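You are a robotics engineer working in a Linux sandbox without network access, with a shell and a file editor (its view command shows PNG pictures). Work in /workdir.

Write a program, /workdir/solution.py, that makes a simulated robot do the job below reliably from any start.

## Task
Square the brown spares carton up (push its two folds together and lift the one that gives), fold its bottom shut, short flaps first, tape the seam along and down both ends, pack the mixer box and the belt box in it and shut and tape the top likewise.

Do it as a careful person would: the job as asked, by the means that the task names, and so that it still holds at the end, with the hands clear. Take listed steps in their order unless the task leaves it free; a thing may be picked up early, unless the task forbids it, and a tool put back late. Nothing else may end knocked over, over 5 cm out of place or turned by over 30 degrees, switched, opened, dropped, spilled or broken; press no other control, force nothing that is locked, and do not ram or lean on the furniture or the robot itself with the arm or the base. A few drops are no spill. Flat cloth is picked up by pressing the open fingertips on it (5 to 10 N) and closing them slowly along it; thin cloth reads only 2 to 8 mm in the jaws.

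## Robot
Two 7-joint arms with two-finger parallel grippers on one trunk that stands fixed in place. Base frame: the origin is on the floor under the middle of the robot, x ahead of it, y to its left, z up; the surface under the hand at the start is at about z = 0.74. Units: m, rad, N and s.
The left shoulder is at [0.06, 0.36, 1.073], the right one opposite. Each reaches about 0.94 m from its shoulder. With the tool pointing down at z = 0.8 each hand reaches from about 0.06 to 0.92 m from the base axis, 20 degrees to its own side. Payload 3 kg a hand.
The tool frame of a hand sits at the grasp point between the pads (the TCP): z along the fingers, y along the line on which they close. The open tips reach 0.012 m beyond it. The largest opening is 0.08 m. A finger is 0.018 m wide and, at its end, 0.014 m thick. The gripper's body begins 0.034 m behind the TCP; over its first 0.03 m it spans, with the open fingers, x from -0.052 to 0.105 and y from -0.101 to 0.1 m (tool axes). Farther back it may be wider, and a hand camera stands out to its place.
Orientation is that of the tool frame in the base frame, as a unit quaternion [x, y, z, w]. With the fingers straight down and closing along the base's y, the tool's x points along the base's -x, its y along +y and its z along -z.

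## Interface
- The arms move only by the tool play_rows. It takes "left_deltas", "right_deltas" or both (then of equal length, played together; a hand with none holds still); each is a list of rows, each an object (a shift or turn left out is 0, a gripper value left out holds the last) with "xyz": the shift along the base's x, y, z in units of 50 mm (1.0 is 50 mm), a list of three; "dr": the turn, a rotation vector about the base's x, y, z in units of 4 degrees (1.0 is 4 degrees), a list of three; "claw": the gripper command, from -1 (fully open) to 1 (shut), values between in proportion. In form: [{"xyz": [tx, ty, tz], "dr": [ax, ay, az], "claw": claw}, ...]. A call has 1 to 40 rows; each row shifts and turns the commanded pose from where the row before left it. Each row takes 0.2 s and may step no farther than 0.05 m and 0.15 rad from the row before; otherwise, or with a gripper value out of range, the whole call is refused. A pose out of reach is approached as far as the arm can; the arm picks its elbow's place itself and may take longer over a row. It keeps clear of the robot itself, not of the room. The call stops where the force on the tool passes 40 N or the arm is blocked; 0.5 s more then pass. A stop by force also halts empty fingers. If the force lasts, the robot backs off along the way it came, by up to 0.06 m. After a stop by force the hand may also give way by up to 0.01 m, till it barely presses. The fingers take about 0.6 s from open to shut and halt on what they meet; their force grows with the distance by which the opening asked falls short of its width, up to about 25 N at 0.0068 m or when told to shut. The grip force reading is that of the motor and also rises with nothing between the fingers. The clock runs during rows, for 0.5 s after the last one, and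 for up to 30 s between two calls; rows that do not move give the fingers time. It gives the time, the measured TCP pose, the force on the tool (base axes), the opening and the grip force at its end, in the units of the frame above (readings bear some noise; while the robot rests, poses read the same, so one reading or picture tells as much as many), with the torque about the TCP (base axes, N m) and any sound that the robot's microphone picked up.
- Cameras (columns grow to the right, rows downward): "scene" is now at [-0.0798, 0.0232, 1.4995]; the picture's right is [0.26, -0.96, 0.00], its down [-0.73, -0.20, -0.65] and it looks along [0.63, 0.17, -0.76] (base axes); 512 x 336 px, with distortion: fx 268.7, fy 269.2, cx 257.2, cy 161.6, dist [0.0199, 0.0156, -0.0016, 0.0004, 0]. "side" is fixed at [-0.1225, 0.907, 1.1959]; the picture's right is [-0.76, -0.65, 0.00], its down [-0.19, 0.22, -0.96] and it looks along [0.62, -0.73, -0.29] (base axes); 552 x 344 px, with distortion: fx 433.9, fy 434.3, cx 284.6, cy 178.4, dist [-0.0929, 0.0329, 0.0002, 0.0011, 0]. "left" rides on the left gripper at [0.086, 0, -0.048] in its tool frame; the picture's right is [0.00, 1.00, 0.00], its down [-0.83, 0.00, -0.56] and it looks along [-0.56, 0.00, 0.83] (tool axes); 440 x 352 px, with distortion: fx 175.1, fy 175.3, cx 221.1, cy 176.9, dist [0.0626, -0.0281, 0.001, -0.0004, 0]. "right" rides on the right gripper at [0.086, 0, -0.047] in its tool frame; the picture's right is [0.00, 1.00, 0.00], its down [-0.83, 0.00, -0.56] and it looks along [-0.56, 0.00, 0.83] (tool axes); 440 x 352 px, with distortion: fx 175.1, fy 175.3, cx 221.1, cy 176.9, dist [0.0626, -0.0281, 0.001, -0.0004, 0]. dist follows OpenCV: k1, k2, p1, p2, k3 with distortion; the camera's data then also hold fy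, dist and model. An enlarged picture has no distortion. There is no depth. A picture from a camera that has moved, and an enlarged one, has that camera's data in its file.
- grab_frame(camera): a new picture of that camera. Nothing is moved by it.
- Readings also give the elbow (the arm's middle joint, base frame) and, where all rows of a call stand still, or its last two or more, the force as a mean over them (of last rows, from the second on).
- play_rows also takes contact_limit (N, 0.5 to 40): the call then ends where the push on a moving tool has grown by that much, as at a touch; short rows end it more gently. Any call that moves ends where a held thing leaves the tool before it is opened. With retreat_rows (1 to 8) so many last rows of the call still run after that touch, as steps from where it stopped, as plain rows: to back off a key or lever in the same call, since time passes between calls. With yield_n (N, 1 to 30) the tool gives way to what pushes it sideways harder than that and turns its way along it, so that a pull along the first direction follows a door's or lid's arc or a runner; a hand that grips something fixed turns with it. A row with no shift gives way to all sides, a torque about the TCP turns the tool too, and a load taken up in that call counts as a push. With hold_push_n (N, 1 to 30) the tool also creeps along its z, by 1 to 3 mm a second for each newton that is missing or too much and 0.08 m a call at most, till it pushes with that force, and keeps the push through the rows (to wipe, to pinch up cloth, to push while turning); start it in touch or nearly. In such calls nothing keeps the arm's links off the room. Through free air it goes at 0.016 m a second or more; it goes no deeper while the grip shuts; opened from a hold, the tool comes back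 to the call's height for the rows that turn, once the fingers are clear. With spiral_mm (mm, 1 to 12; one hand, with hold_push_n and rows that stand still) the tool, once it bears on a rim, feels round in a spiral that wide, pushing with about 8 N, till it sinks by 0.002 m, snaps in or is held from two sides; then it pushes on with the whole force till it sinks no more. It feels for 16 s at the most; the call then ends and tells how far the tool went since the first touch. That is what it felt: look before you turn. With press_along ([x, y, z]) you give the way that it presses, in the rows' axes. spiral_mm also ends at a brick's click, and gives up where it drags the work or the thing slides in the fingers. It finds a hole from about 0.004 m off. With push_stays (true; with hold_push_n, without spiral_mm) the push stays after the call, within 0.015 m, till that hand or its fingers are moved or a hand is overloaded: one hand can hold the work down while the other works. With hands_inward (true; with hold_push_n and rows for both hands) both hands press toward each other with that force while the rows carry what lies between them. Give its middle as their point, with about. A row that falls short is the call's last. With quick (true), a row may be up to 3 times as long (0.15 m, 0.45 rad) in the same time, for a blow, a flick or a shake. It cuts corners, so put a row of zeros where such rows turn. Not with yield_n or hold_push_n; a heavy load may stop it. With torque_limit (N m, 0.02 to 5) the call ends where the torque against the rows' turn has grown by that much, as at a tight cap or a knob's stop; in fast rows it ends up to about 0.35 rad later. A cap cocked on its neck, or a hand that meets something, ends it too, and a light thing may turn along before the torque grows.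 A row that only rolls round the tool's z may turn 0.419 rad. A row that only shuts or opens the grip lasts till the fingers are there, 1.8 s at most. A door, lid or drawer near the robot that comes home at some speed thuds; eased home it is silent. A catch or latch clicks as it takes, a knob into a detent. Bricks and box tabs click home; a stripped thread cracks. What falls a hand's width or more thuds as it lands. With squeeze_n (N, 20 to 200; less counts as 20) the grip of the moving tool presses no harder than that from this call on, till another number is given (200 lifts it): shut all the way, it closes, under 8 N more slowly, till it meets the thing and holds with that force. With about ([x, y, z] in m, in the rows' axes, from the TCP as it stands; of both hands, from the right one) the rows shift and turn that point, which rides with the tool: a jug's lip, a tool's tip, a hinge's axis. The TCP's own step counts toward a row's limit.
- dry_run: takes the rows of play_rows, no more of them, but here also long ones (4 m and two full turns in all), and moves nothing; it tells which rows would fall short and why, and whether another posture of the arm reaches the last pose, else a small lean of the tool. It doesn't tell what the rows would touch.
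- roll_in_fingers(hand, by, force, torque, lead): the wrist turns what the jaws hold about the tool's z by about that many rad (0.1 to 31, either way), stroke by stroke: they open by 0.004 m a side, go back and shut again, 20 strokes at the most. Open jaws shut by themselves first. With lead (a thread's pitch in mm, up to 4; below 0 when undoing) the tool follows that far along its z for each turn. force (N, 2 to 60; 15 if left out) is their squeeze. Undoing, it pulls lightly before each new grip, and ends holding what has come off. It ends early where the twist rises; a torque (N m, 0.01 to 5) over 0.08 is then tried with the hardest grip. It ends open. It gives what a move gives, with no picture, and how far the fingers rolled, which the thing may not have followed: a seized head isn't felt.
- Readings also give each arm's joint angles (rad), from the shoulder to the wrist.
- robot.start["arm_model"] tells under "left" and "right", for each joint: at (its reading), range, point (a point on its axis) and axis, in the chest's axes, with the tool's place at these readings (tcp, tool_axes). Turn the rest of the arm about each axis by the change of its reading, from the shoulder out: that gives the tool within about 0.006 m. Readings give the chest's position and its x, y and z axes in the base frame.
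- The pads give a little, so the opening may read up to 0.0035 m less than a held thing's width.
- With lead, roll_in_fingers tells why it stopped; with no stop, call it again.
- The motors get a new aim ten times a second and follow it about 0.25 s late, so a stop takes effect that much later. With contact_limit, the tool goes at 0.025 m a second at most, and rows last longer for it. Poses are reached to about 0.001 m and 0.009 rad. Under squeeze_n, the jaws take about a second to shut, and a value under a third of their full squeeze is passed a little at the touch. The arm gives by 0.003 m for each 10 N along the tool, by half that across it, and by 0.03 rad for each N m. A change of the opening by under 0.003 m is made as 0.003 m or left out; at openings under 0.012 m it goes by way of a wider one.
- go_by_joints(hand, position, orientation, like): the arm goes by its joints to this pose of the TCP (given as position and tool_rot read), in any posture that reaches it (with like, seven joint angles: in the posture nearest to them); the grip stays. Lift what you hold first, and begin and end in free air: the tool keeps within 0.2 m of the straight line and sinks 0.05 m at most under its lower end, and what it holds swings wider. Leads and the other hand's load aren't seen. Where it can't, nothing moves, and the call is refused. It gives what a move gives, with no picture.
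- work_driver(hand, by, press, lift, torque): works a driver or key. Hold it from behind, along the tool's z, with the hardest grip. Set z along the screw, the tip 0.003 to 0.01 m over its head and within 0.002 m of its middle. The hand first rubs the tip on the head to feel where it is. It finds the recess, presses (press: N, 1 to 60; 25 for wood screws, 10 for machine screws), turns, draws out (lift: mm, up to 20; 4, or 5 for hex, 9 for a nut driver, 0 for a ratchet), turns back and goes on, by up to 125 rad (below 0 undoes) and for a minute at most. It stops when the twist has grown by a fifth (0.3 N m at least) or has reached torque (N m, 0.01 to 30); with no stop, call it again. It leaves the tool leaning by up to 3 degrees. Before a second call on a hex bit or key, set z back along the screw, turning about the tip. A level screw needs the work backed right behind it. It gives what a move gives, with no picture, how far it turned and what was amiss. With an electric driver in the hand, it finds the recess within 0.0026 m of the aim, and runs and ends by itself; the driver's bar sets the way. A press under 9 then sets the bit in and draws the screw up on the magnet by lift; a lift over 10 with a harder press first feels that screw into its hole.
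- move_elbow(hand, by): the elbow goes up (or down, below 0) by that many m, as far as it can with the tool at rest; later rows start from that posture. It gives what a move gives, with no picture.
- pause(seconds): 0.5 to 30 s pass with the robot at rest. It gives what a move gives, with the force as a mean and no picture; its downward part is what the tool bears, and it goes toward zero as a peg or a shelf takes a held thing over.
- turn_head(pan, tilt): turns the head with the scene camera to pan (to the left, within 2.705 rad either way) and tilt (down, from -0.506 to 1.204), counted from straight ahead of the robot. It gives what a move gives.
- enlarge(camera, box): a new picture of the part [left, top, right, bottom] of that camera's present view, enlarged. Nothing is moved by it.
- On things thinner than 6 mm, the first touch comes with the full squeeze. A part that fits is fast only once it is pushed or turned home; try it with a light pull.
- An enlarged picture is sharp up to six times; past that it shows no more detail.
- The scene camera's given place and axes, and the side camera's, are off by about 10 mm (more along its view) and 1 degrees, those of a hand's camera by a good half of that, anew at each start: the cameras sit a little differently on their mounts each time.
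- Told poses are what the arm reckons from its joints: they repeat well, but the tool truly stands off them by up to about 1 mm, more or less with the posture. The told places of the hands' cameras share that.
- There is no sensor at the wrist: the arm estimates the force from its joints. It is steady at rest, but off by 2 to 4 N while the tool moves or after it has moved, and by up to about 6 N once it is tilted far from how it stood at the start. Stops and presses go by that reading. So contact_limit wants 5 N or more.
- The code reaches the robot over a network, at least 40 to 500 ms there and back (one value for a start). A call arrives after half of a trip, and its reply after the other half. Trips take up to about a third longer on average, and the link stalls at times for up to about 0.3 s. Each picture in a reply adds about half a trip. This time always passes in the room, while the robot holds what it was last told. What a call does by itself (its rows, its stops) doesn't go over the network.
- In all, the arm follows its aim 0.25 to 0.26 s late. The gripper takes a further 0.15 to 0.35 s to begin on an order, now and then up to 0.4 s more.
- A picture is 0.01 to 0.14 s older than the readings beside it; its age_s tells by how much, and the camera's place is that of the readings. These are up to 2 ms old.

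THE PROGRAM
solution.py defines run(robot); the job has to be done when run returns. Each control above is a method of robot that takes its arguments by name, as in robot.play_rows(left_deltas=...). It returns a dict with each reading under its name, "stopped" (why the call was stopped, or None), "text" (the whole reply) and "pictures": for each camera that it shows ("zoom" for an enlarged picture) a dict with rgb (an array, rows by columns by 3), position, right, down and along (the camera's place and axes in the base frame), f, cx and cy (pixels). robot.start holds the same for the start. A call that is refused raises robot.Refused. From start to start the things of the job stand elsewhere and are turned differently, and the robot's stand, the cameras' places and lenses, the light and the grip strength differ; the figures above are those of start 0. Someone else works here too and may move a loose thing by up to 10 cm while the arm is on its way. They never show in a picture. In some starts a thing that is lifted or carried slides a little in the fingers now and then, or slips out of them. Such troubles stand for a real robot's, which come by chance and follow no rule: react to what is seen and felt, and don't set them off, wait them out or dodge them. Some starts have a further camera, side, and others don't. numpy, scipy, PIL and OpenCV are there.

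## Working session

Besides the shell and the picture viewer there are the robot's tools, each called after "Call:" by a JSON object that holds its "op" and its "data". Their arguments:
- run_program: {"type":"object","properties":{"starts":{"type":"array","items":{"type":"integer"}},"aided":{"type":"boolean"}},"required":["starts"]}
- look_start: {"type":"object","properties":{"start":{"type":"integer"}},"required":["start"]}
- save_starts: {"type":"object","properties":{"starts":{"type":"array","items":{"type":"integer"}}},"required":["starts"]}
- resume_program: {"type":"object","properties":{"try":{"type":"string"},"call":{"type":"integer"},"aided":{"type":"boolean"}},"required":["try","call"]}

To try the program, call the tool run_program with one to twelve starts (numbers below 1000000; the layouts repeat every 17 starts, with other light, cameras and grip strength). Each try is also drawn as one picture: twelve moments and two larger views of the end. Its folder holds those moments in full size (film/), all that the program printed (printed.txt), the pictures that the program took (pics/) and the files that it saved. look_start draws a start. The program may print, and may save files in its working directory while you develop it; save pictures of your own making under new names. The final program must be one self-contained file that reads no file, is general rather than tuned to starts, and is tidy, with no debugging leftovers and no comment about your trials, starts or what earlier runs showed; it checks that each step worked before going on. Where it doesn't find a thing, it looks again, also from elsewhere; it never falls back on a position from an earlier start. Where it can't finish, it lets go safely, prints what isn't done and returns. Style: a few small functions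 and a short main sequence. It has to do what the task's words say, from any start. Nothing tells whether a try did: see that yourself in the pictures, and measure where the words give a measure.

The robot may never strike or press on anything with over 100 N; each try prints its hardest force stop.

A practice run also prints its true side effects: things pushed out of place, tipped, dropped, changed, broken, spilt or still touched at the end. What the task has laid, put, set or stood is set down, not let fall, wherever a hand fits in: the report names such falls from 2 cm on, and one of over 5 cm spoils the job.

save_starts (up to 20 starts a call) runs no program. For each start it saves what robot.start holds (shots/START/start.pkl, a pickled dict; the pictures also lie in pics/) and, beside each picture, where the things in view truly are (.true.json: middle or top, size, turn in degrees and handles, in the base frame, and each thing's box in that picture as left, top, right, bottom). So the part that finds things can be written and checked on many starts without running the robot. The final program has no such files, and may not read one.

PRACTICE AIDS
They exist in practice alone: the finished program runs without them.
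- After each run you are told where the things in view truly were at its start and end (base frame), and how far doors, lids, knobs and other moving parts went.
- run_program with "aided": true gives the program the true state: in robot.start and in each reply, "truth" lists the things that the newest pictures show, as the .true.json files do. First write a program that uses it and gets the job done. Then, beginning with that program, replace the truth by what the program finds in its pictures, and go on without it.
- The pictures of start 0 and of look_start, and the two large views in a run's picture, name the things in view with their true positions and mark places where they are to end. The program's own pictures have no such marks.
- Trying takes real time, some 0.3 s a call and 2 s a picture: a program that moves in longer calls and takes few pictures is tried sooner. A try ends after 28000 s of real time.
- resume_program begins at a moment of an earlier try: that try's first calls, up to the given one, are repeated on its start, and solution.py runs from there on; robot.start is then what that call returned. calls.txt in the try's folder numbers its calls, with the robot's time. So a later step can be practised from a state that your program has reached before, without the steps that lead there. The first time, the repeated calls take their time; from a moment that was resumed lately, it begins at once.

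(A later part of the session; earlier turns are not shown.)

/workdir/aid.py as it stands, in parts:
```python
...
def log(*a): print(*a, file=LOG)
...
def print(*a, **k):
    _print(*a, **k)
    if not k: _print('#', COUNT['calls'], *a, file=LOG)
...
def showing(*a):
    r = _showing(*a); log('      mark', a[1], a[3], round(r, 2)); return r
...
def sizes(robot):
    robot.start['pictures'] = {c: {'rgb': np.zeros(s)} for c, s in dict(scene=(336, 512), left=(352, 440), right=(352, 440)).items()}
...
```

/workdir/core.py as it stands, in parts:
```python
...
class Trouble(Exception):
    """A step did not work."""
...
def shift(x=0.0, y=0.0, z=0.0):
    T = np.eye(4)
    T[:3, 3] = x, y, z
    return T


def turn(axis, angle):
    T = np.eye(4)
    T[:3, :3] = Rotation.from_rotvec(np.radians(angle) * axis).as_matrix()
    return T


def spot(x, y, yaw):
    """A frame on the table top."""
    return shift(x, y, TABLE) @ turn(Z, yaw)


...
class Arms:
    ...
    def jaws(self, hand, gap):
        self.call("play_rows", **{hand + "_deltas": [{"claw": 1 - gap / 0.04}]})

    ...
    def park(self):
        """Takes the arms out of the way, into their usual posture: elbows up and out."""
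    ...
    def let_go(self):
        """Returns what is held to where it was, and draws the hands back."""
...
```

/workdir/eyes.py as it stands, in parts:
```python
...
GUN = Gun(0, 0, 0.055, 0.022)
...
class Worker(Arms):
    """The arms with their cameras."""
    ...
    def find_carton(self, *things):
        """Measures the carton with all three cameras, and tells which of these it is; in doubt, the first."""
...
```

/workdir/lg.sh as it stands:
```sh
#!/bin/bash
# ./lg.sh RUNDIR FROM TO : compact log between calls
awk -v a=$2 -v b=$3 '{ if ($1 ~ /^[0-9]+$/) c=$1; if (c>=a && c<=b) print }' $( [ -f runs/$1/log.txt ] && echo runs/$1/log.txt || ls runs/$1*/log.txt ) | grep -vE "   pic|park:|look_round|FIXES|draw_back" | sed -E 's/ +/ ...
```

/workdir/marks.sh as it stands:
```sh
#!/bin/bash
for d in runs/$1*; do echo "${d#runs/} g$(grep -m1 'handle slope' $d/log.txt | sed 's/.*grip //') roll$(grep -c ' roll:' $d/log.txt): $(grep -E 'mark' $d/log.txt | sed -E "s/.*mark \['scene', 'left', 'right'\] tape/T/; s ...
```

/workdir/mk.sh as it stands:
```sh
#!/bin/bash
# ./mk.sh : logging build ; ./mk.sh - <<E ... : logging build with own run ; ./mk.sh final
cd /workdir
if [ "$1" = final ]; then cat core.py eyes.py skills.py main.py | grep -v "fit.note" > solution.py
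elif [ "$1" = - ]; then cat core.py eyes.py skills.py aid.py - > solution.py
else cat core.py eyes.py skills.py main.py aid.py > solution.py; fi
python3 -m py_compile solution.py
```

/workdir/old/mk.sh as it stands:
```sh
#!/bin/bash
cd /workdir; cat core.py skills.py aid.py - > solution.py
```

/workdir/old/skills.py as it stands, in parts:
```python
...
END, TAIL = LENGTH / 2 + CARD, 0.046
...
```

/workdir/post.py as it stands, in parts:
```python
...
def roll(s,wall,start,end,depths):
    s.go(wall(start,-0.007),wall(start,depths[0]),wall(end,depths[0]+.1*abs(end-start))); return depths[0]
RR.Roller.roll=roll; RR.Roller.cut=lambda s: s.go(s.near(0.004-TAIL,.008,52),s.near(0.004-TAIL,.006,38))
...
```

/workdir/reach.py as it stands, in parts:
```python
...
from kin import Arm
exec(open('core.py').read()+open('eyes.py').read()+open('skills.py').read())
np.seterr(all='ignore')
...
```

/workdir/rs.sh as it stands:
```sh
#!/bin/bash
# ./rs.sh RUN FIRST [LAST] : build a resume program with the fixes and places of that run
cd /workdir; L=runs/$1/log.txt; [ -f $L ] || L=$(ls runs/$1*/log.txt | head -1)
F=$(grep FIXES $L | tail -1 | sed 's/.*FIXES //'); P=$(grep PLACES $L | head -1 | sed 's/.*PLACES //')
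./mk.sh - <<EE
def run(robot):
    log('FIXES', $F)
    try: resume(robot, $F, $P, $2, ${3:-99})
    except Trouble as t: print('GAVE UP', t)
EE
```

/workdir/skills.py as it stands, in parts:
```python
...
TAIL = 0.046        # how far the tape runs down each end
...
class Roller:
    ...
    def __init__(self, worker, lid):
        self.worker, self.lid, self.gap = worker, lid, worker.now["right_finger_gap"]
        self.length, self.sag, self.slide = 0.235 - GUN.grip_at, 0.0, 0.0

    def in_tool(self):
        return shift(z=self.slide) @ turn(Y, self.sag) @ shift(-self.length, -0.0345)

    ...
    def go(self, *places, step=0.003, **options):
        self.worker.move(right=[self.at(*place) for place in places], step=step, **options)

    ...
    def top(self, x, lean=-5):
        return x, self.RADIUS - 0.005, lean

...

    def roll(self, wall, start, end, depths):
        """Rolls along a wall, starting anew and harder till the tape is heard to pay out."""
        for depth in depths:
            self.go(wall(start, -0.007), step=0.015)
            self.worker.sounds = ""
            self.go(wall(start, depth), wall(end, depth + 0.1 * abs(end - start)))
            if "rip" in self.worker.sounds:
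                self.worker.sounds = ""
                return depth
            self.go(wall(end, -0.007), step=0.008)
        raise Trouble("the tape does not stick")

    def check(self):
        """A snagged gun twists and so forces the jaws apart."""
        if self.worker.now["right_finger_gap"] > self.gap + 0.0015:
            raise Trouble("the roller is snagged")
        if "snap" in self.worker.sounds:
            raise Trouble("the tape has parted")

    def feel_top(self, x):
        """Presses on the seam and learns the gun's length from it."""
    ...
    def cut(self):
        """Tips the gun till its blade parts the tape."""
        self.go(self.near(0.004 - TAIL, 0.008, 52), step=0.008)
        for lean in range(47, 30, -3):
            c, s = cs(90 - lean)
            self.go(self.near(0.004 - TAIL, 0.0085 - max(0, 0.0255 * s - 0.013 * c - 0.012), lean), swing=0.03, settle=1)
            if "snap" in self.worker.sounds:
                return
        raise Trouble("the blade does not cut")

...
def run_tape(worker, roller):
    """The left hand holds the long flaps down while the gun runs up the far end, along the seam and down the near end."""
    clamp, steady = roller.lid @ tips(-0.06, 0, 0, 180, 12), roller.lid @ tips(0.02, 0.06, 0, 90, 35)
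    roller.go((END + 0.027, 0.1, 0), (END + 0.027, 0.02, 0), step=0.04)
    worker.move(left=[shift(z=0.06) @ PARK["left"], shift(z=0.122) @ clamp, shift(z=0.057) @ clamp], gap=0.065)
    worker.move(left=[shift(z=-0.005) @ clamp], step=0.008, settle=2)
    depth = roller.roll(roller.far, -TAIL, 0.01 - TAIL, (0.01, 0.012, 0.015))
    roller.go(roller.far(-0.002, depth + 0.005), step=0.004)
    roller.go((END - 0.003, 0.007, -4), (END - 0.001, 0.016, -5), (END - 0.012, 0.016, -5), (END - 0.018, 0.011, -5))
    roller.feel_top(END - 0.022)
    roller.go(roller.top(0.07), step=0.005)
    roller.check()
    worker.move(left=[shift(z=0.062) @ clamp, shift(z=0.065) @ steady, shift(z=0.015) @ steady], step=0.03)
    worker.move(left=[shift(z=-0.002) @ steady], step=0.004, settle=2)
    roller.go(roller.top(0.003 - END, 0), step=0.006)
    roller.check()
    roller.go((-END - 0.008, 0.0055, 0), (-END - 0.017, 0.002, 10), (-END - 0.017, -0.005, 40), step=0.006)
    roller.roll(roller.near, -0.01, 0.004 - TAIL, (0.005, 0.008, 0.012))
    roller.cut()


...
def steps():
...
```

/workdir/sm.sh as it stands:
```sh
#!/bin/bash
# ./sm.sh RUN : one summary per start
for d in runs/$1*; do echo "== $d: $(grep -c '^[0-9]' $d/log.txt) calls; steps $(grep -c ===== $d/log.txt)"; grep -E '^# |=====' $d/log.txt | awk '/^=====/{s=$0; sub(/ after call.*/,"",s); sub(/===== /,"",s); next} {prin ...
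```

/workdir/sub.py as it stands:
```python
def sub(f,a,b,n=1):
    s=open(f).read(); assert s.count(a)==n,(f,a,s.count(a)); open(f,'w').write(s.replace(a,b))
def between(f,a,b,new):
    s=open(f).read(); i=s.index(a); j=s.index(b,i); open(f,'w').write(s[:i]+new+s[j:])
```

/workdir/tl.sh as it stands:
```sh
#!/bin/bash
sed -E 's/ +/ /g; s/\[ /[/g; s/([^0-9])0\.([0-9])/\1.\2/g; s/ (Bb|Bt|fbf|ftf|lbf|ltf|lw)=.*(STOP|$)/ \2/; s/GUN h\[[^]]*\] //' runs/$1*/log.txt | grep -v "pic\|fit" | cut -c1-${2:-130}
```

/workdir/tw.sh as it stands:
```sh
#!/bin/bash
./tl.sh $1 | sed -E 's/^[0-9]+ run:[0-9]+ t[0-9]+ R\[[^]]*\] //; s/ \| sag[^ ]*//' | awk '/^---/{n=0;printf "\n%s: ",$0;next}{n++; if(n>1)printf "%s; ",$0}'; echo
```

Call:
{"op": "resume_program", "data": {"try": "086_start101", "call": 159, "aided": true}}

```text
start 101: the program ran to its end; ended at 453 s after 32 calls; force stops 0; side effects: sc carton back bottom is still touched; sc carton front bottom is still touched; sc gun is still touched; picture: runs/090_start101/film.png
truly, at the start (base frame, m): brown spares carton middle [0.428, -0.118, 0.742], turned -111.0 degrees; mixer box middle [0.328, 0.16, 0.759], turned -162.0 degrees; brown spares carton inside top [0.387, -0.102, 0.818], turned -111.0 degrees; belt box middle [0.546, 0.086, 0.757], turned -157.0 degrees; brown spares carton back top flap middle [0.458, -0.29, 0.751], turned to 0.0 degrees (shut 90.0, open 0.0); invoice binder middle [0.84, 0.33, 0.865], turned -90.0 degrees; brown spares carton back wall middle [0.375, -0.258, 0.751], turned to 178.0 degrees (shut 90.0, open 0.0); brown spares carton front top flap middle [0.511, -0.149, 0.742], turned to 0.0 degrees (shut 90.0, open 0.0); brown spares carton left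 top flap middle [0.52, -0.115, 0.748], turned to 0.0 degrees (shut 90.0, open 0.0); red tape gun middle [0.408, -0.504, 0.769], turned 22.0 degrees; brown spares carton left wall middle [0.441, -0.085, 0.748], turned to 2.0 degrees (shut 90.0, open 0.0); leaflet middle [0.844, -0.114, 0.873], turned -89.0 degrees; brown spares carton left bottom flap middle [0.361, -0.055, 0.748], turned to 0.0 degrees (shut 90.0, open 0.0); brown spares carton back bottom flap middle [0.292, -0.227, 0.751], turned to 0.0 degrees (shut 90.0, open 0.0); brown spares carton front bottom flap middle [0.345, -0.086, 0.742], turned to 0.0 degrees (shut 90.0, open 0.0)
truly, at the end (base frame, m): brown spares carton middle [0.579, -0.183, 0.866], turned 22.0 degrees; mixer box middle [0.399, 0.241, 0.759], turned 90.0 degrees; brown spares carton inside top [0.551, -0.112, 0.911], turned 22.0 degrees; belt box middle [0.539, 0.241, 0.757], turned -90.0 degrees; brown spares carton left bottom flap middle [0.486, -0.14, 0.913], turned to 90.2 degrees (shut 90.0, open 0.0); brown spares carton front bottom flap middle [0.565, -0.148, 0.917], turned to 90.2 degrees (shut 90.0, open 0.0); brown spares carton back bottom flap middle [0.542, -0.074, 0.917], turned to 90.3 degrees (shut 90.0, open 0.0); brown spares carton left wall middle [0.45, -0.152, 0.866], turned to 87.4 degrees (shut 90.0, open 0.0); red tape gun middle [0.735, -0.044, 1.122], turned -59.0 degrees; brown spares carton back wall middle [0.528, -0.038, 0.866], turned to 92.6 degrees (shut 90.0, open 0.0); brown spares carton right bottom flap middle [0.621, -0.082, 0.913], turned to 90.2 degrees (shut 90.0, open 0.0); brown spares carton left top flap middle [0.45, -0.152, 0.781], turned to 0.2 degrees (shut 90.0, open 0.0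); brown spares carton back top flap middle [0.528, -0.038, 0.778], turned to 0.3 degrees (shut 90.0, open 0.0); brown spares carton right wall middle [0.657, -0.069, 0.866], turned to 87.4 degrees (shut 90.0, open 0.0); leaflet middle [0.844, -0.114, 0.873], turned -89.0 degrees
truly, parts that move: brown spares carton back top flap turns from 90 (shut) to 0 (open) degrees: 0 at the start, 0 to 0.6 on the way, 0.3 at the end; brown spares carton back wall turns from 90 (shut) to 0 (open) degrees: 178 at the start, 92.6 to 178 on the way, 92.6 at the end; brown spares carton front top flap turns from 90 (shut) to 0 (open) degrees: 0 at the start, 0 to 0 on the way, 0 at the end; brown spares carton left top flap turns from 90 (shut) to 0 (open) degrees: 0 at the start, 0 to 0.3 on the way, 0.2 at the end; brown spares carton left wall turns from 90 (shut) to 0 (open) degrees: 2 at the start, 2 to 87.4 on the way, 87.4 at the end; brown spares carton left bottom flap turns from 90 (shut) to 0 (open) degrees: 0 at the start, 0 to 90.3 on the way, 90.2 at the end; brown spares carton back bottom flap turns from 90 (shut) to 0 (open) degrees: 0 at the start, 0 to 90.3 on the way, 90.3 at the end; brown spares carton front bottom flap turns from 90 (shut) to 0 (open) degrees: 0 at the start, 0 to 90.3 on the way, 90.2 at the end
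```

```bash
cd /workdir && ./tw.sh 090
```

```text
--- -3 .007 .03 .016: F[0 1 -6] g23.0 rip tw3.3 ; F[1 2 9] g22.0 rip, rip tw-.4 ; F[-1 -1 -6] g22.0 snap tw.3 ; 
--- -3 .007 .024 .016: F[0 -1 -4] g23.0 rip tw2.7 ; F[3 2 7] g23.0 rip tw-3.4 ; F[0 -1 -4] g22.0 snap tw.0 ; 
--- -3 .007 .02 .022: F[0 2 -6] g22.8 rip tw2.7 ; F[1 1 7] g23.6 rip, rip tw-5.7 ; F[-1 0 -4] g22.0 snap tw.1 ; 
--- 8 .007 .03 .016: F[0 0 -8] g22.6 rip tw2.2 ; F[2 3 -5] g25.5 rip, rip tw10.2 ; F[-2 2 -6] g22.0 rip, snap tw-.2 ; 
--- 8 .007 .024 .016: F[0 1 -4] g22.4 rip tw2.2 ; F[4 3 -5] g25.5 rip tw10.7 ; F[-1 -1 -7] g22.0 snap tw-.5 ; 
--- 8 .007 .02 .022: F[1 1 -4] g22.4 tw1.7 ; F[4 3 -5] g25.3 rip, rip tw10.1 ; F[0 1 -6] g22.0 rip, snap tw-.5 ; 
--- 8 .007 .03 .008: F[2 1 -5] g22.2 rip tw.8 ; F[4 2 -5] g25.3 rip tw9.9 ; F[-1 0 -7] g22.0 snap tw-.3 ; 
--- -3 .007 .03 .008: F[0 0 -7] g22.8 tw3.2 ; F[3 2 -6] g25.3 rip tw9.8 ; F[0 0 -6] g22.0 snap tw-.5 ; 
```

```bash
cd /workdir; grep -E "^---|run:" runs/090_start101/log.txt | sed -E 's/ +/ /g; s/\[ /[/g; s/([^0-9])0\.([0-9])/\1.\2/g; s/ Bb=.*//; s/run:[0-9]+ t[0-9]+ //' | head -34
```

```text
--- -3 .007 .03 .016
1 R[.718 -.047 1.051] F[1 -1 -4] g22.0 | GUN h[56 0 -2] sag-.3 tw-.1
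2 R[.7 -.053 1.093] F[0 1 -6] g23.0 rip | GUN h[54 -3 -2] sag-.5 tw3.3
3 R[.68 -.061 1.108] F[1 2 9] g22.0 rip, rip | GUN h[54 0 -2] sag-.6 tw-.4
4 R[.718 -.047 1.199] F[-1 -1 -6] g22.0 snap | GUN h[53 0 -2] sag-.4 tw.3
--- -3 .007 .024 .016
5 R[.718 -.047 1.05 ] F[-1 -1 -4] g22.0 | GUN h[54 0 -2] sag-.7 tw-.2
6 R[.7 -.053 1.093] F[0 -1 -4] g23.0 rip | GUN h[52 -3 -2] sag-.5 tw2.7
7 R[.679 -.061 1.106] F[3 2 7] g23.0 rip | GUN h[52 3 -2] sag.0 tw-3.4
8 R[.718 -.047 1.199] F[0 -1 -4] g22.0 snap | GUN h[51 0 -2] sag-.9 tw.0
--- -3 .007 .02 .022
9 R[.718 -.047 1.051] F[0 0 -4] g22.0 | GUN h[51 0 -2] sag-.2 tw-.1
10 R[.7 -.054 1.092] F[0 2 -6] g22.8 rip | GUN h[50 -3 -2] sag-.2 tw2.7
11 R[.679 -.062 1.105] F[1 1 7] g23.6 rip, rip | GUN h[51 5 -2] sag-.4 tw-5.7
12 R[.718 -.048 1.198] F[-1 0 -4] g22.0 snap | GUN h[50 0 -2] sag-.3 tw.1
--- 8 .007 .03 .016
13 R[.685 -.06 1.055] F[0 0 -4] g22.0 | GUN h[50 0 -2] sag-.3 tw-.2
14 R[.668 -.068 1.097] F[0 0 -8] g22.6 rip | GUN h[48 -2 -1] sag-.2 tw2.2
15 R[.68 -.062 1.1 ] F[2 3 -5] g25.5 rip, rip | GUN h[45 -8 -1] sag-.7 tw10.2
16 R[.718 -.048 1.198] F[-2 2 -6] g22.0 rip, snap | GUN h[43 0 -1] sag-.1 tw-.2
--- 8 .007 .024 .016
17 R[.686 -.06 1.055] F[0 2 -4] g22.0 | GUN h[43 0 -2] sag-.5 tw-.2
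18 R[.668 -.068 1.097] F[0 1 -4] g22.4 rip | GUN h[42 -2 -2] sag-.2 tw2.2
19 R[.68 -.062 1.099] F[4 3 -5] g25.5 rip | GUN h[39 -8 -1] sag-.8 tw10.7
20 R[.717 -.047 1.198] F[-1 -1 -7] g22.0 snap | GUN h[36 0 -2] sag-.3 tw-.5
--- 8 .007 .02 .022
21 R[.686 -.06 1.054] F[-2 -1 -5] g22.0 | GUN h[36 0 -2] sag-.2 tw-.3
22 R[.668 -.067 1.096] F[1 1 -4] g22.4 | GUN h[36 -2 -2] sag-.5 tw1.7
23 R[.68 -.063 1.1 ] F[4 3 -5] g25.3 rip, rip | GUN h[33 -6 -1] sag-1.2 tw10.1
24 R[.718 -.048 1.197] F[0 1 -6] g22.0 rip, snap | GUN h[32 0 -1] sag-1.0 tw-.5
--- 8 .007 .03 .008
25 R[.686 -.061 1.054] F[0 1 -4] g22.0 | GUN h[31 -1 -1] sag-.6 tw.3
26 R[.668 -.068 1.096] F[2 1 -5] g22.2 rip | GUN h[30 0 -1] sag-.7 tw.8
27 R[.68 -.062 1.099] F[4 2 -5] g25.3 rip | GUN h[27 -5 -1] sag-1.4 tw9.9
```

```bash
cd /workdir && python3 - <<'E'
from sub import *
between('skills.py','    def roll(self, wall','    def check(self)','''    def roll(self, wall, start, end, depth):
        """Rolls along a wall in one brisk stroke that goes ever deeper, as the gun gives way in the jaws.
        It starts anew and harder till the tape is heard to pay out."""
        for deepest in depth * np.array([1, 1.25, 1.5]):
            self.go(wall(start, -0.007), step=0.015)
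            self.worker.sounds = ""
            self.go(wall(start, 0.3 * deepest), wall(end, deepest), wall(end, 0.55 * depth), step=0.018)
            if "rip" in self.worker.sounds:
                self.worker.sounds = ""
                return
            self.go(wall(end, -0.007), step=0.008)
        raise Trouble("the tape does not stick")

''')
between('skills.py','    depth = roller.roll(roller.far','    roller.feel_top(','''    roller.roll(roller.far, -TAIL, -0.003, 0.025)
    roller.go((END - 0.003, 0.008, -4), (END - 0.001, 0.019, -5), (END - 0.012, 0.019, -5), (END - 0.018, 0.013, -5))
''')
sub('skills.py','roller.roll(roller.near, -0.01, 0.004 - TAIL, (0.005, 0.008, 0.012))','roller.roll(roller.near, -0.01, 0.004 - TAIL, 0.013)')
sub('post.py','''    s.go(wall(start,-0.007),wall(start,depths[0]),wall(end,depths[0]+.1*abs(end-start))); return depths[0]''','''    s.go(wall(start,-0.007),wall(start,.3*depths),wall(end,depths))''')
E
grep -m1 "===== tape" runs/086_start101/log.txt runs/086_start96/log.txt | cut -c1-90; ./rs.sh 086_start101 4 4
```

```text
runs/086_start101/log.txt:===== tape the bottom after call 127 PLACES {'carton': [0.505, -
runs/086_start96/log.txt:===== tape the bottom after call 118 PLACES {'carton': [0.49, -0.
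```

```bash
cd /workdir && ./mk.sh && echo built
```

```text
built
```

Call:
{"op": "run_program", "data": {"starts": [101,96,69], "aided": true}}

```text
start 101: the program ran to its end; ended at 1536 s after 665 calls; force stops 0; side effects: none; picture: runs/091_start101/film.png
truly, at the start (base frame, m): brown spares carton middle [0.428, -0.118, 0.742], turned -111.0 degrees; mixer box middle [0.328, 0.16, 0.759], turned -162.0 degrees; brown spares carton inside top [0.387, -0.102, 0.818], turned -111.0 degrees; belt box middle [0.546, 0.086, 0.757], turned -157.0 degrees; brown spares carton back top flap middle [0.458, -0.29, 0.751], turned to 0.0 degrees (shut 90.0, open 0.0); invoice binder middle [0.84, 0.33, 0.865], turned -90.0 degrees; brown spares carton back wall middle [0.375, -0.258, 0.751], turned to 178.0 degrees (shut 90.0, open 0.0); brown spares carton front top flap middle [0.511, -0.149, 0.742], turned to 0.0 degrees (shut 90.0, open 0.0); brown spares carton left top flap middle [0.52, -0.115, 0.748], turned to 0.0 degrees (shut 90.0, open 0.0); red tape gun middle [0.408, -0.504, 0.769], turned 22.0 degrees; brown spares carton left wall middle [0.441, -0.085, 0.748], turned to 2.0 degrees (shut 90.0, open 0.0); leaflet middle [0.844, -0.114, 0.873], turned -89.0 degrees; brown spares carton left bottom flap middle [0.361, -0.055, 0.748], turned to 0.0 degrees (shut 90.0, open 0.0); brown spares carton back bottom flap middle [0.292, -0.227, 0.751], turned to 0.0 degrees (shut 90.0, open 0.0); brown spares carton front bottom flap middle [0.345, -0.086, 0.742], turned to 0.0 degrees (shut 90.0, open 0.0)
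truly, at the end (base frame, m): brown spares carton middle [0.582, -0.187, 0.866], turned 22.0 degrees; mixer box middle [0.399, 0.242, 0.759], turned 90.0 degrees; brown spares carton inside top [0.553, -0.116, 0.911], turned 22.0 degrees; belt box middle [0.54, 0.24, 0.757], turned -90.0 degrees; red tape gun middle [0.416, -0.5, 0.769], turned 21.0 degrees; brown spares carton front bottom flap middle [0.568, -0.152, 0.917], turned to 90.2 degrees (shut 90.0, open 0.0); brown spares carton left bottom flap middle [0.489, -0.144, 0.912], turned to 91.2 degrees (shut 90.0, open 0.0); brown spares carton back wall middle [0.53, -0.042, 0.866], turned to 92.6 degrees (shut 90.0, open 0.0); brown spares carton left wall middle [0.453, -0.157, 0.866], turned to 87.4 degrees (shut 90.0, open 0.0); brown spares carton back bottom flap middle [0.545, -0.078, 0.917], turned to 90.2 degrees (shut 90.0, open 0.0); brown spares carton front top flap middle [0.582, -0.186, 0.778], turned to 1.3 degrees (shut 90.0, open 0.0); brown spares carton right wall middle [0.66, -0.072, 0.866], turned to 87.4 degrees (shut 90.0, open 0.0); invoice binder middle [0.84, 0.33, 0.865], turned -90.0 degrees; brown spares carton left top flap middle [0.453, -0.157, 0.782], turned to 0.2 degrees (shut 90.0, open 0.0); brown spares carton back top flap middle [0.53, -0.042, 0.778], turned to -0.9 degrees (shut 90.0, open 0.0)
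truly, parts that move: brown spares carton back top flap turns from 90 (shut) to 0 (open) degrees: 0 at the start, -1.9 to 0.8 on the way, -0.9 at the end; brown spares carton back wall turns from 90 (shut) to 0 (open) degrees: 178 at the start, 45 to 178 on the way, 92.6 at the end; brown spares carton front top flap turns from 90 (shut) to 0 (open) degrees: 0 at the start, 0 to 2.5 on the way, 1.3 at the end; brown spares carton left top flap turns from 90 (shut) to 0 (open) degrees: 0 at the start, 0 to 0.3 on the way, 0.2 at the end; brown spares carton left wall turns from 90 (shut) to 0 (open) degrees: 2 at the start, 2 to 135 on the way, 87.4 at the end; brown spares carton left bottom flap turns from 90 (shut) to 0 (open) degrees: 0 at the start, 0 to 154.5 on the way, 91.2 at the end; brown spares carton back bottom flap turns from 90 (shut) to 0 (open) degrees: 0 at the start, -2.3 to 90.3 on the way, 90.2 at the end; brown spares carton front bottom flap turns from 90 (shut) to 0 (open) degrees: 0 at the start, 0 to 90.4 on the way, 90.2 at the end
Trouble: the blade does not cut
Trouble: the blade does not cut
Trouble: the blade does not cut
Trouble: the blade does not cut
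Trouble: the blade does not cut
Trouble: the blade does not cut
Trouble: the blade does not cut
Trouble: the blade does not cut
Trouble: the blade does not cut
Trouble: the blade does not cut
Not done (it keeps failing): tape the bottom; lay it on its end; stand it upright; spread the long flaps; pack the mixer box; pack the belt box; fold the top's short flaps; fold the top's long flaps; tape the top.

start 96: the program ran to its end; ended at 1254 s after 569 calls; force stops 0; side effects: none; picture: runs/091_start96/film.png
truly, at the start (base frame, m): brown spares carton middle [0.356, -0.053, 0.742], turned -78.0 degrees; mixer box middle [0.477, 0.205, 0.759], turned 45.0 degrees; brown spares carton inside top [0.312, -0.062, 0.818], turned -78.0 degrees; belt box middle [0.535, 0.069, 0.757], turned 44.0 degrees; brown spares carton back top flap middle [0.473, -0.182, 0.751], turned to 0.0 degrees (shut 90.0, open 0.0); brown spares carton back wall middle [0.386, -0.2, 0.751], turned to 178.0 degrees (shut 90.0, open 0.0); brown spares carton front top flap middle [0.443, -0.035, 0.742], turned to 0.0 degrees (shut 90.0, open 0.0); brown spares carton left top flap middle [0.432, -0.002, 0.748], turned to 0.0 degrees (shut 90.0, open 0.0); brown spares carton left wall middle [0.349, -0.019, 0.748], turned to 2.0 degrees (shut 90.0, open 0.0); brown spares carton back bottom flap middle [0.299, -0.218, 0.751], turned to 0.0 degrees (shut 90.0, open 0.0); brown spares carton front bottom flap middle [0.269, -0.071, 0.742], turned to 0.0 degrees (shut 90.0, open 0.0); brown spares carton left bottom flap middle [0.266, -0.036, 0.748], turned to 0.0 degrees (shut 90.0, open 0.0); leaflet middle [0.876, -0.18, 0.873], turned -74.0 degrees
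truly, at the end (base frame, m): brown spares carton middle [0.563, -0.184, 0.866], turned 24.0 degrees; mixer box middle [0.477, 0.205, 0.759], turned 45.0 degrees; brown spares carton inside top [0.532, -0.114, 0.911], turned 24.0 degrees; belt box middle [0.64, 0.243, 0.757], turned 90.0 degrees; brown spares carton front bottom flap middle [0.548, -0.149, 0.917], turned to 90.2 degrees (shut 90.0, open 0.0); brown spares carton left bottom flap middle [0.468, -0.144, 0.913], turned to 90.0 degrees (shut 90.0, open 0.0); red tape gun middle [0.58, -0.538, 0.769], turned 18.0 degrees; brown spares carton back wall middle [0.507, -0.041, 0.866], turned to 92.6 degrees (shut 90.0, open 0.0); brown spares carton back bottom flap middle [0.522, -0.076, 0.917], turned to 90.2 degrees (shut 90.0, open 0.0); brown spares carton left wall middle [0.433, -0.158, 0.866], turned to 87.4 degrees (shut 90.0, open 0.0); brown spares carton right bottom flap middle [0.602, -0.081, 0.913], turned to 90.5 degrees (shut 90.0, open 0.0); brown spares carton front top flap middle [0.563, -0.183, 0.778], turned to 1.4 degrees (shut 90.0, open 0.0); brown spares carton back top flap middle [0.507, -0.041, 0.778], turned to -0.5 degrees (shut 90.0, open 0.0); brown spares carton left top flap middle [0.433, -0.158, 0.782], turned to 0.2 degrees (shut 90.0, open 0.0)
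truly, parts that move: brown spares carton back top flap turns from 90 (shut) to 0 (open) degrees: 0 at the start, -1.3 to 1.7 on the way, -0.5 at the end; brown spares carton back wall turns from 90 (shut) to 0 (open) degrees: 178 at the start, 45 to 178 on the way, 92.6 at the end; brown spares carton front top flap turns from 90 (shut) to 0 (open) degrees: 0 at the start, 0 to 2.7 on the way, 1.4 at the end; brown spares carton left top flap turns from 90 (shut) to 0 (open) degrees: 0 at the start, 0 to 0.3 on the way, 0.2 at the end; brown spares carton left wall turns from 90 (shut) to 0 (open) degrees: 2 at the start, 2 to 135 on the way, 87.4 at the end; brown spares carton back bottom flap turns from 90 (shut) to 0 (open) degrees: 0 at the start, -2.3 to 90.3 on the way, 90.2 at the end; brown spares carton front bottom flap turns from 90 (shut) to 0 (open) degrees: 0 at the start, 0 to 90.3 on the way, 90.2 at the end; brown spares carton left bottom flap turns from 90 (shut) to 0 (open) degrees: 0 at the start, 0 to 152.3 on the way, 90 at the end
Trouble: the tape has parted
Trouble: the blade does not cut
Trouble: the tape has parted
Trouble: the blade does not cut
Trouble: stopped in row 32 (right hand): the held thing left the tool; the commanded pose is now the measured one
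Trouble: stopped in row 34 (right hand): the held thing left the tool; the commanded pose is now the measured one
Trouble: the blade does not cut
Trouble: the blade does not cut
Trouble: the blade does not cut
Trouble: the blade does not cut
Not done (it keeps failing): tape the bottom; lay it on its end; stand it upright; spread the long flaps; pack the mixer box; pack the belt box; fold the top's short flaps; fold the top's long flaps; tape the top.

start 69: the program ran to its end; ended at 846 s after 352 calls; force stops 0; side effects: none; picture: runs/091_start69/film.png
truly, at the start (base frame, m): brown spares carton middle [0.585, -0.035, 0.742], turned -90.0 degrees; mixer box middle [0.559, 0.243, 0.759], turned 63.0 degrees; brown spares carton inside top [0.54, -0.035, 0.818], turned -90.0 degrees; belt box middle [0.736, 0.246, 0.757], turned 80.0 degrees; brown spares carton back wall middle [0.585, -0.185, 0.751], turned to 178.0 degrees (shut 90.0, open 0.0); brown spares carton right wall middle [0.585, -0.22, 0.744], turned to 2.0 degrees (shut 90.0, open 0.0); brown spares carton back top flap middle [0.674, -0.185, 0.751], turned to 0.0 degrees (shut 90.0, open 0.0); brown spares carton right top flap middle [0.67, -0.22, 0.744], turned to -0.0 degrees (shut 90.0, open 0.0); brown spares carton back bottom flap middle [0.496, -0.185, 0.751], turned to 0.0 degrees (shut 90.0, open 0.0); brown spares carton right bottom flap middle [0.5, -0.22, 0.744], turned to -0.0 degrees (shut 90.0, open 0.0); red tape gun middle [0.619, -0.436, 0.769], turned 10.0 degrees; brown spares carton front top flap middle [0.674, -0.035, 0.742], turned to 0.0 degrees (shut 90.0, open 0.0); brown spares carton front bottom flap middle [0.496, -0.035, 0.742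], turned to 0.0 degrees (shut 90.0, open 0.0); brown spares carton left wall middle [0.585, 0.0, 0.748], turned to 2.0 degrees (shut 90.0, open 0.0); brown spares carton left top flap middle [0.67, 0.0, 0.748], turned to 0.0 degrees (shut 90.0, open 0.0); brown spares carton left bottom flap middle [0.5, 0.0, 0.748], turned to 0.0 degrees (shut 90.0, open 0.0)
truly, at the end (base frame, m): brown spares carton middle [0.589, -0.179, 0.792], turned -158.0 degrees; mixer box middle [0.557, -0.107, 0.762], turned 112.0 degrees; brown spares carton inside top [0.56, -0.108, 0.748], turned -158.0 degrees; belt box middle [0.557, -0.107, 0.798], turned 112.0 degrees; red tape gun middle [0.621, -0.434, 0.769], turned 11.0 degrees; brown spares carton front top flap middle [0.575, -0.144, 0.843], turned to 90.3 degrees (shut 90.0, open 0.0); brown spares carton right top flap middle [0.488, -0.136, 0.839], turned to 90.0 degrees (shut 90.0, open 0.0); brown spares carton back top flap middle [0.539, -0.075, 0.843], turned to 90.3 degrees (shut 90.0, open 0.0); brown spares carton back wall middle [0.525, -0.04, 0.792], turned to 92.6 degrees (shut 90.0, open 0.0); brown spares carton right wall middle [0.454, -0.152, 0.792], turned to 87.4 degrees (shut 90.0, open 0.0); brown spares carton left top flap middle [0.626, -0.083, 0.839], turned to 90.5 degrees (shut 90.0, open 0.0)
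truly, parts that move: brown spares carton back wall turns from 90 (shut) to 0 (open) degrees: 178 at the start, 46.4 to 178 on the way, 92.6 at the end; brown spares carton right wall turns from 90 (shut) to 0 (open) degrees: 2 at the start, 2 to 133.6 on the way, 87.4 at the end; brown spares carton back top flap turns from 90 (shut) to 0 (open) degrees: 0 at the start, -104.8 to 90.3 on the way, 90.3 at the end; brown spares carton right top flap turns from 90 (shut) to 0 (open) degrees: -0 at the start, -0 to 150 on the way, 90 at the end; brown spares carton back bottom flap turns from 90 (shut) to 0 (open) degrees: 0 at the start, -2.3 to 90.3 on the way, 90 at the end; brown spares carton right bottom flap turns from 90 (shut) to 0 (open) degrees: -0 at the start, -0 to 151.2 on the way, 89.7 at the end; brown spares carton front top flap turns from 90 (shut) to 0 (open) degrees: 0 at the start, -105 to 90.3 on the way, 90.3 at the end; brown spares carton front bottom flap turns from 90 (shut) to 0 (open) degrees: 0 at the start, 0 to 90.3 on the way, 90 at the end
The carton is packed, shut and taped.
```

```bash
cd /workdir && ./sm.sh 091; ./marks.sh 091
```

```text
== runs/091_start101: 665 calls; steps 5
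  [tape the bottom] # 179 Trouble: the blade does not cut
  [tape the bottom] # 231 Trouble: the blade does not cut
  [tape the bottom] # 283 Trouble: the blade does not cut
  [tape the bottom] # 334 Trouble: the blade does not cut
  [tape the bottom] # 385 Trouble: the blade does not cut
  [tape the bottom] # 437 Trouble: the blade does not cut
  [tape the bottom] # 489 Trouble: the blade does not cut
  [tape the bottom] # 540 Trouble: the blade does not cut
== runs/091_start69: 352 calls; steps 13
  [tape the top] # 352 The carton is packed, shut and taped.
== runs/091_start96: 569 calls; steps 5
  [tape the bottom] # 155 Trouble: the tape has parted
  [tape the bottom] # 204 Trouble: the blade does not cut
  [tape the bottom] # 239 Trouble: the tape has parted
  [tape the bottom] # 288 Trouble: the blade does not cut
  [tape the bottom] # 312 Trouble: stopped in row 32 (right hand): the held thing left the tool; the commanded pose is now the measured one
  [tape the bottom] # 345 Trouble: stopped in row 34 (right hand): the held thing left the tool; the commanded pose is now the measured one
  [tape the bottom] # 401 Trouble: the blade does not cut
  [tape the bottom] # 451 Trouble: the blade does not cut
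091_start101 g21 roll43: 
091_start69 g43 roll8: T 1.0 N 1.0 F 1.0 teal 0.17 purple 0.39 T 1.0 N 1.0 F 1.0 
091_start96 g21 roll28: 
```

```bash
cd /workdir && cat > tp.sh <<'E'
#!/bin/bash
# ./tp.sh RUNDIR FROM TO : taping calls only
./lg.sh $1 $2 $3 300 | grep -E "^[0-9]+ (roll|run_tape|feel_top|cut|leave)|^#" | sed -E 's/ (Bb|Bt|fbf|ftf|lbf|ltf)=.*//; s/GUN //; s/ t[0-9]+//'
E
chmod +x tp.sh; ./tp.sh 091_start101 158 179; echo; ./tp.sh 091_start96 148 155; echo;  ./tp.sh 091_start69 130 175 | tail -14
```

```text
158 run_tape:911 L[.498 -.132 .933] F[2 1 15] g63.5 | h[57 -1 -1] sag-.8 tw.3
159 roll:861 R[.719 -.047 1.05 ] F[0 1 -5] g22.0 | h[56 0 -2] sag.0 tw.3
160 roll:863 R[.699 -.054 1.093] F[0 1 -6] g23.2 rip | h[55 -3 -2] sag-.6 tw3.4
161 run_tape:913 R[.691 -.058 1.108] F[0 0 -5] g22.0 | h[54 0 -1] sag-.5 tw-.4
162 feel_top:881 R[.687 -.059 1.107] F[2 1 9] g22.0 rip | h[54 1 -1] sag-1.0 tw-.5
163 feel_top:881 R[.688 -.058 1.107] F[1 1 6] g22.0 | h[54 0 -1] sag-.5 tw-.2
164 run_tape:915 R[.668 -.066 1.107] F[1 2 7] g22.0 rip | h[54 0 -1] sag-.5 tw-.3
165 run_tape:917 L[.55 -.04 .944] F[1 1 -1] g65.0 | h[54 1 -1] sag-.4 tw-.8
166 run_tape:918 L[.55 -.041 .934] F[0 2 16] g65.0 rip | h[54 1 -1] sag-.7 tw-.9
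167 run_tape:919 R[.482 -.136 1.105] F[-3 1 -3] g22.4 rip, rip, rip, rip, rip | h[54 1 -1] sag-.6 tw-1.7
168 run_tape:921 R[.348 -.187 1.074] F[0 -1 -5] g22.0 | h[54 0 -1] sag-.8 tw-.2
169 roll:861 R[.283 -.211 1.002] F[1 0 -6] g22.0 | h[53 0 -1] sag-.8 tw-.3
170 roll:863 R[.297 -.206 .97 ] F[0 0 -4] g24.1 rip | h[52 7 -1] sag-.8 tw-7.2
171 cut:890 R[.332 -.193 1.015] F[0 0 -5] g24.1 | h[52 6 -1] sag-.7 tw-7.0
172 cut:893 R[.344 -.187 1.025] F[-1 -1 -8] g24.1 | h[52 7 -1] sag-.9 tw-7.1
173 cut:893 R[.351 -.185 1.031] F[0 1 -6] g24.1 | h[52 6 0] sag-1.0 tw-6.8
174 cut:893 R[.359 -.182 1.036] F[-1 0 -5] g24.1 | h[53 7 -1] sag-1.0 tw-7.2
175 cut:893 R[.367 -.179 1.041] F[-1 0 -6] g24.1 | h[52 6 -1] sag-1.3 tw-6.8
176 cut:893 R[.374 -.177 1.045] F[-3 0 -5] g24.1 | h[53 6 -1] sag-.7 tw-7.2
177 cut:893 R[.381 -.174 1.048] F[-1 -1 -4] g23.9 | h[53 6 -1] sag-1.0 tw-6.4
178 leave:902 R[.358 -.183 1.048] F[0 0 -6] g23.8 | h[52 6 -1] sag-1.0 tw-6.4
179 leave:903 R[.54 -.115 1.21 ] F[-2 1 -5] g22.0 snap | h[51 0 -1] sag-1.0 tw-.5
# 179 Trouble: the blade does not cut

148 run_tape:909 R[.695 -.04 1.118] F[-1 2 3] g22.1 | h[54 0 -1] sag-.1 tw-.4
149 run_tape:910 L[.477 -.135 .987] F[0 -1 2] g65.0 | h[55 1 -1] sag-.0 tw-.6
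150 run_tape:911 L[.477 -.136 .932] F[0 -1 15] g63.7 | h[54 0 -1] sag-.3 tw.0
151 roll:861 R[.695 -.039 1.051] F[-2 0 4] g22.1 | h[54 0 -2] sag-.4 tw-.2
152 roll:863 R[.675 -.048 1.094] F[-1 1 0] g23.4 rip | h[52 -4 -2] sag-.6 tw4.7
153 run_tape:913 R[.668 -.051 1.11 ] F[0 1 9] g22.1 snap, rip | h[51 0 -2] sag-.2 tw.1
154 leave:902 R[.669 -.051 1.11 ] F[-2 1 6] g22.1 | h[52 0 -2] sag-.7 tw-.4
155 leave:903 R[.653 -.057 1.208] F[-2 2 2] g22.1 snap | h[52 0 -2] sag-.3 tw.0
# 155 Trouble: the tape has parted

142 feel_top:881 R[.687 -.054 1.107] F[6 -3 12] g21.9 rip | h[55 0 -1] sag-.4 tw.1
143 run_tape:915 R[.667 -.062 1.107] F[5 -1 9] g21.9 rip | h[54 0 -1] sag-1.2 tw-.1
144 run_tape:917 L[.548 -.039 .944] F[2 -3 2] g65.0 | h[54 0 -1] sag-1.1 tw.1
145 run_tape:918 L[.548 -.04 .933] F[1 -2 16] g64.9 | h[54 0 -1] sag-.9 tw.1
146 run_tape:919 R[.486 -.135 1.111] F[6 -2 14] g21.9 rip, rip, rip, rip, rip | h[54 0 -1] sag-.8 tw-.6
147 run_tape:921 R[.353 -.191 1.074] F[4 -3 -5] g21.9 | h[55 0 -1] sag-.8 tw.0
148 roll:861 R[.288 -.217 1.002] F[4 -3 -4] g21.9 | h[54 1 -1] sag-.7 tw-.6
149 roll:863 R[.301 -.212 .97 ] F[1 -4 -5] g22.1 rip | h[53 1 -1] sag-.7 tw-.8
150 cut:890 R[.336 -.197 1.014] F[-1 -5 -6] g22.1 | h[54 2 -1] sag-.6 tw-1.5
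151 cut:893 R[.348 -.193 1.024] F[0 -4 -5] g22.1 | h[54 2 -1] sag-.7 tw-1.4
152 cut:893 R[.355 -.19 1.03 ] F[0 -4 -6] g22.1 | h[54 1 -1] sag-.9 tw-.8
153 cut:893 R[.363 -.187 1.035] F[-3 -5 -6] g22.1 snap | h[55 1 -1] sag-.8 tw-1.1
154 leave:902 R[.34 -.196 1.034] F[4 -2 -5] g22.0 | h[54 1 -1] sag-.9 tw-1.1
155 leave:903 R[.543 -.113 1.208] F[2 -3 -5] g21.9 | h[55 0 -1] sag-.3 tw-.3
```

```bash
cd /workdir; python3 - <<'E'
from sub import *
sub('skills.py','self.length, self.sag, self.slide = 0.235 - GUN.grip_at, 0.0, 0.0','self.length, self.sag, self.slide, self.twist = 0.235 - GUN.grip_at, 0.0, 0.0, 0.0')
sub('skills.py','@ turn(Y, self.sag) @ shift(-self.length','@ turn(Y, self.sag) @ turn(Z, self.twist) @ shift(-self.length')
sub('skills.py','''        """Tips the gun till its blade parts the tape."""
''','''        """Tips the gun till its blade parts the tape. The jaws' gap tells how far the near wall has twisted it."""
        self.twist = (self.worker.now["right_finger_gap"] - self.gap) / 0.0003
''')
between('skills.py','    roller.roll(roller.far','    roller.go(roller.top(0.07)','''    roller.roll(roller.far, -TAIL, 0.002, 0.028)
    roller.go((END - 0.003, 0.009, -4), (END - 0.001, 0.019, -5), (END - 0.009, 0.019, -5), (END - 0.014, 0.013, -5))
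    roller.feel_top(END - 0.017)
''')
sub('skills.py','0.004 - TAIL, 0.013)','0.004 - TAIL, 0.011)')
E
cat > tapetest.txt <<'E'
def run(robot):
    sizes(robot); w = Worker(robot)
    w.fixes.update({c: np.array(v) for c, v in FIX.items()}); w.places.update({k: spot(*v) for k, v in PLACES.items()})
    w.park(); step = steps()[STEP]
    carton = w.find_carton(steps()[STEP - 1].result)
    for i in range(N):
        try: step.action(w, carton); print('taped')
        except Trouble as t: print('Trouble:', t); w.let_go()
        carton = w.find_carton(step.result, carton.thing)
        [showing(carton, *m[:-1]) for m in step.marks]
E
cat > tt.sh <<'E'
#!/bin/bash
# ./tt.sh RUNDIR TEMPLATE 'EXTRA' : build a test with that run's fixes and places
L=runs/$1/log.txt
(echo "FIX=$(grep FIXES $L | tail -1 | sed 's/.*FIXES //')"; echo "PLACES=$(grep PLACES $L | head -1 | sed 's/.*PLACES //')"; echo "$3"; cat $2) | ./mk.sh -
E
chmod +x tt.sh; ./tt.sh 086_start96 tapetest.txt 'STEP=4; N=6'; python3 - <<'E'
import numpy as np
exec(open('core.py').read())
# sign check: true twist -7 had the handle's middle at y=+6.5 mm
print((turn(Z,7)@[0.054,0,0,1]).round(4))
E
```

```text
[0.0536 0.0066 0.     1.    ]
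```

Call:
{"op": "resume_program", "data": {"try": "086_start96", "call": 118, "aided": true}}

```text
start 96: the program ran to its end; ended at 920 s after 288 calls; force stops 0; side effects: none; picture: runs/092_start96/film.png
truly, at the start (base frame, m): brown spares carton middle [0.356, -0.053, 0.742], turned -78.0 degrees; mixer box middle [0.477, 0.205, 0.759], turned 45.0 degrees; brown spares carton inside top [0.312, -0.062, 0.818], turned -78.0 degrees; belt box middle [0.535, 0.069, 0.757], turned 44.0 degrees; brown spares carton back top flap middle [0.473, -0.182, 0.751], turned to 0.0 degrees (shut 90.0, open 0.0); brown spares carton back wall middle [0.386, -0.2, 0.751], turned to 178.0 degrees (shut 90.0, open 0.0); brown spares carton front top flap middle [0.443, -0.035, 0.742], turned to 0.0 degrees (shut 90.0, open 0.0); brown spares carton left top flap middle [0.432, -0.002, 0.748], turned to 0.0 degrees (shut 90.0, open 0.0); brown spares carton left wall middle [0.349, -0.019, 0.748], turned to 2.0 degrees (shut 90.0, open 0.0); brown spares carton back bottom flap middle [0.299, -0.218, 0.751], turned to 0.0 degrees (shut 90.0, open 0.0); brown spares carton front bottom flap middle [0.269, -0.071, 0.742], turned to 0.0 degrees (shut 90.0, open 0.0); brown spares carton left bottom flap middle [0.266, -0.036, 0.748], turned to 0.0 degrees (shut 90.0, open 0.0); leaflet middle [0.876, -0.18, 0.873], turned -74.0 degrees
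truly, at the end (base frame, m): brown spares carton middle [0.569, -0.184, 0.866], turned 24.0 degrees; mixer box middle [0.477, 0.205, 0.759], turned 45.0 degrees; brown spares carton inside top [0.538, -0.114, 0.911], turned 24.0 degrees; belt box middle [0.64, 0.242, 0.757], turned 90.0 degrees; brown spares carton front bottom flap middle [0.554, -0.149, 0.917], turned to 90.2 degrees (shut 90.0, open 0.0); brown spares carton left bottom flap middle [0.474, -0.144, 0.913], turned to 90.0 degrees (shut 90.0, open 0.0); red tape gun middle [0.577, -0.539, 0.769], turned 18.0 degrees; brown spares carton back wall middle [0.513, -0.041, 0.866], turned to 92.6 degrees (shut 90.0, open 0.0); brown spares carton back bottom flap middle [0.528, -0.076, 0.917], turned to 90.3 degrees (shut 90.0, open 0.0); brown spares carton left wall middle [0.439, -0.158, 0.866], turned to 87.4 degrees (shut 90.0, open 0.0); brown spares carton right wall middle [0.643, -0.067, 0.866], turned to 87.4 degrees (shut 90.0, open 0.0); brown spares carton front top flap middle [0.569, -0.183, 0.778], turned to 1.7 degrees (shut 90.0, open 0.0); brown spares carton back top flap middle [0.513, -0.04, 0.778], turned to -1.0 degrees (shut 90.0, open 0.0); brown spares carton left top flap middle [0.439, -0.158, 0.782], turned to 0.2 degrees (shut 90.0, open 0.0)
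truly, parts that move: brown spares carton back top flap turns from 90 (shut) to 0 (open) degrees: 0 at the start, -2 to 1.5 on the way, -1 at the end; brown spares carton back wall turns from 90 (shut) to 0 (open) degrees: 178 at the start, 45 to 178 on the way, 92.6 at the end; brown spares carton front top flap turns from 90 (shut) to 0 (open) degrees: 0 at the start, 0 to 3 on the way, 1.7 at the end; brown spares carton left top flap turns from 90 (shut) to 0 (open) degrees: 0 at the start, 0 to 0.3 on the way, 0.2 at the end; brown spares carton left wall turns from 90 (shut) to 0 (open) degrees: 2 at the start, 2 to 135 on the way, 87.4 at the end; brown spares carton back bottom flap turns from 90 (shut) to 0 (open) degrees: 0 at the start, -2.3 to 90.3 on the way, 90.3 at the end; brown spares carton front bottom flap turns from 90 (shut) to 0 (open) degrees: 0 at the start, 0 to 90.3 on the way, 90.2 at the end; brown spares carton left bottom flap turns from 90 (shut) to 0 (open) degrees: 0 at the start, 0 to 150.1 on the way, 90 at the end
taped
taped
taped
taped
Trouble: the roller is snagged
taped
```

```bash
cd /workdir && ./marks.sh 092; ./tp.sh 092_start96 0 70 | tail -18
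```

```text
092_start96 g21 roll22: T 1.0 N 1.0 F 1.0 T 1.0 N 1.0 F 1.0 T 1.0 N 1.0 F 1.0 T 1.0 N 1.0 F 1.0 T 1.0 N 1.0 F 1.0 T 1.0 N 1.0 F 1.0 
39 run_tape:911 L[.482 -.134 .989] F[0 0 1] g65.0 | h[55 0 -2] sag-.3 tw-.1
40 run_tape:912 L[.483 -.135 .932] F[0 -1 14] g63.7 | h[55 0 -2] sag-.2 tw-.1
41 roll:861 R[.698 -.04 1.05 ] F[-2 2 4] g22.1 | h[55 0 -2] sag.3 tw.2
42 roll:863 R[.677 -.049 1.099] F[-1 1 2] g23.4 rip | h[52 -4 -1] sag-.5 tw5.0
43 run_tape:914 R[.675 -.05 1.11 ] F[0 2 9] g22.1 rip | h[52 0 -2] sag-.2 tw.4
44 feel_top:881 R[.672 -.051 1.106] F[0 3 16] g22.7 rip | h[53 3 -1] sag-.7 tw-2.8
45 run_tape:916 R[.649 -.061 1.106] F[0 2 14] g23.0 rip | h[53 3 -2] sag-.3 tw-3.9
46 run_tape:918 L[.531 -.041 .944] F[-1 0 3] g65.0 | h[52 3 -1] sag-.3 tw-3.8
47 run_tape:919 L[.532 -.041 .934] F[-2 -1 18] g64.6 | h[52 3 -2] sag-.2 tw-3.9
48 run_tape:920 R[.469 -.141 1.104] F[-2 2 4] g23.0 rip, rip, rip, rip, rip | h[53 3 -1] sag-.9 tw-3.3
49 run_tape:922 R[.338 -.198 1.073] F[-1 1 3] g22.1 | h[52 0 -1] sag-.5 tw-.2
50 roll:861 R[.274 -.226 1.002] F[0 2 4] g22.1 | h[52 1 -2] sag-.2 tw-1.4
51 roll:863 R[.286 -.221 .97 ] F[-2 1 4] g24.0 rip | h[51 6 -1] sag-.6 tw-6.9
52 cut:891 R[.321 -.206 1.014] F[-5 0 2] g25.6 | h[49 10 -1] sag-.2 tw-11.3
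53 cut:894 R[.333 -.201 1.024] F[-5 -1 0] g25.6 snap | h[50 10 -1] sag-1.0 tw-11.3
54 leave:903 R[.308 -.211 1.024] F[-2 2 3] g25.6 | h[49 9 -1] sag-.4 tw-10.8
55 leave:904 R[.524 -.117 1.209] F[-2 0 1] g21.8 | h[48 0 -1] sag-.8 tw-.3
# 64 taped
```

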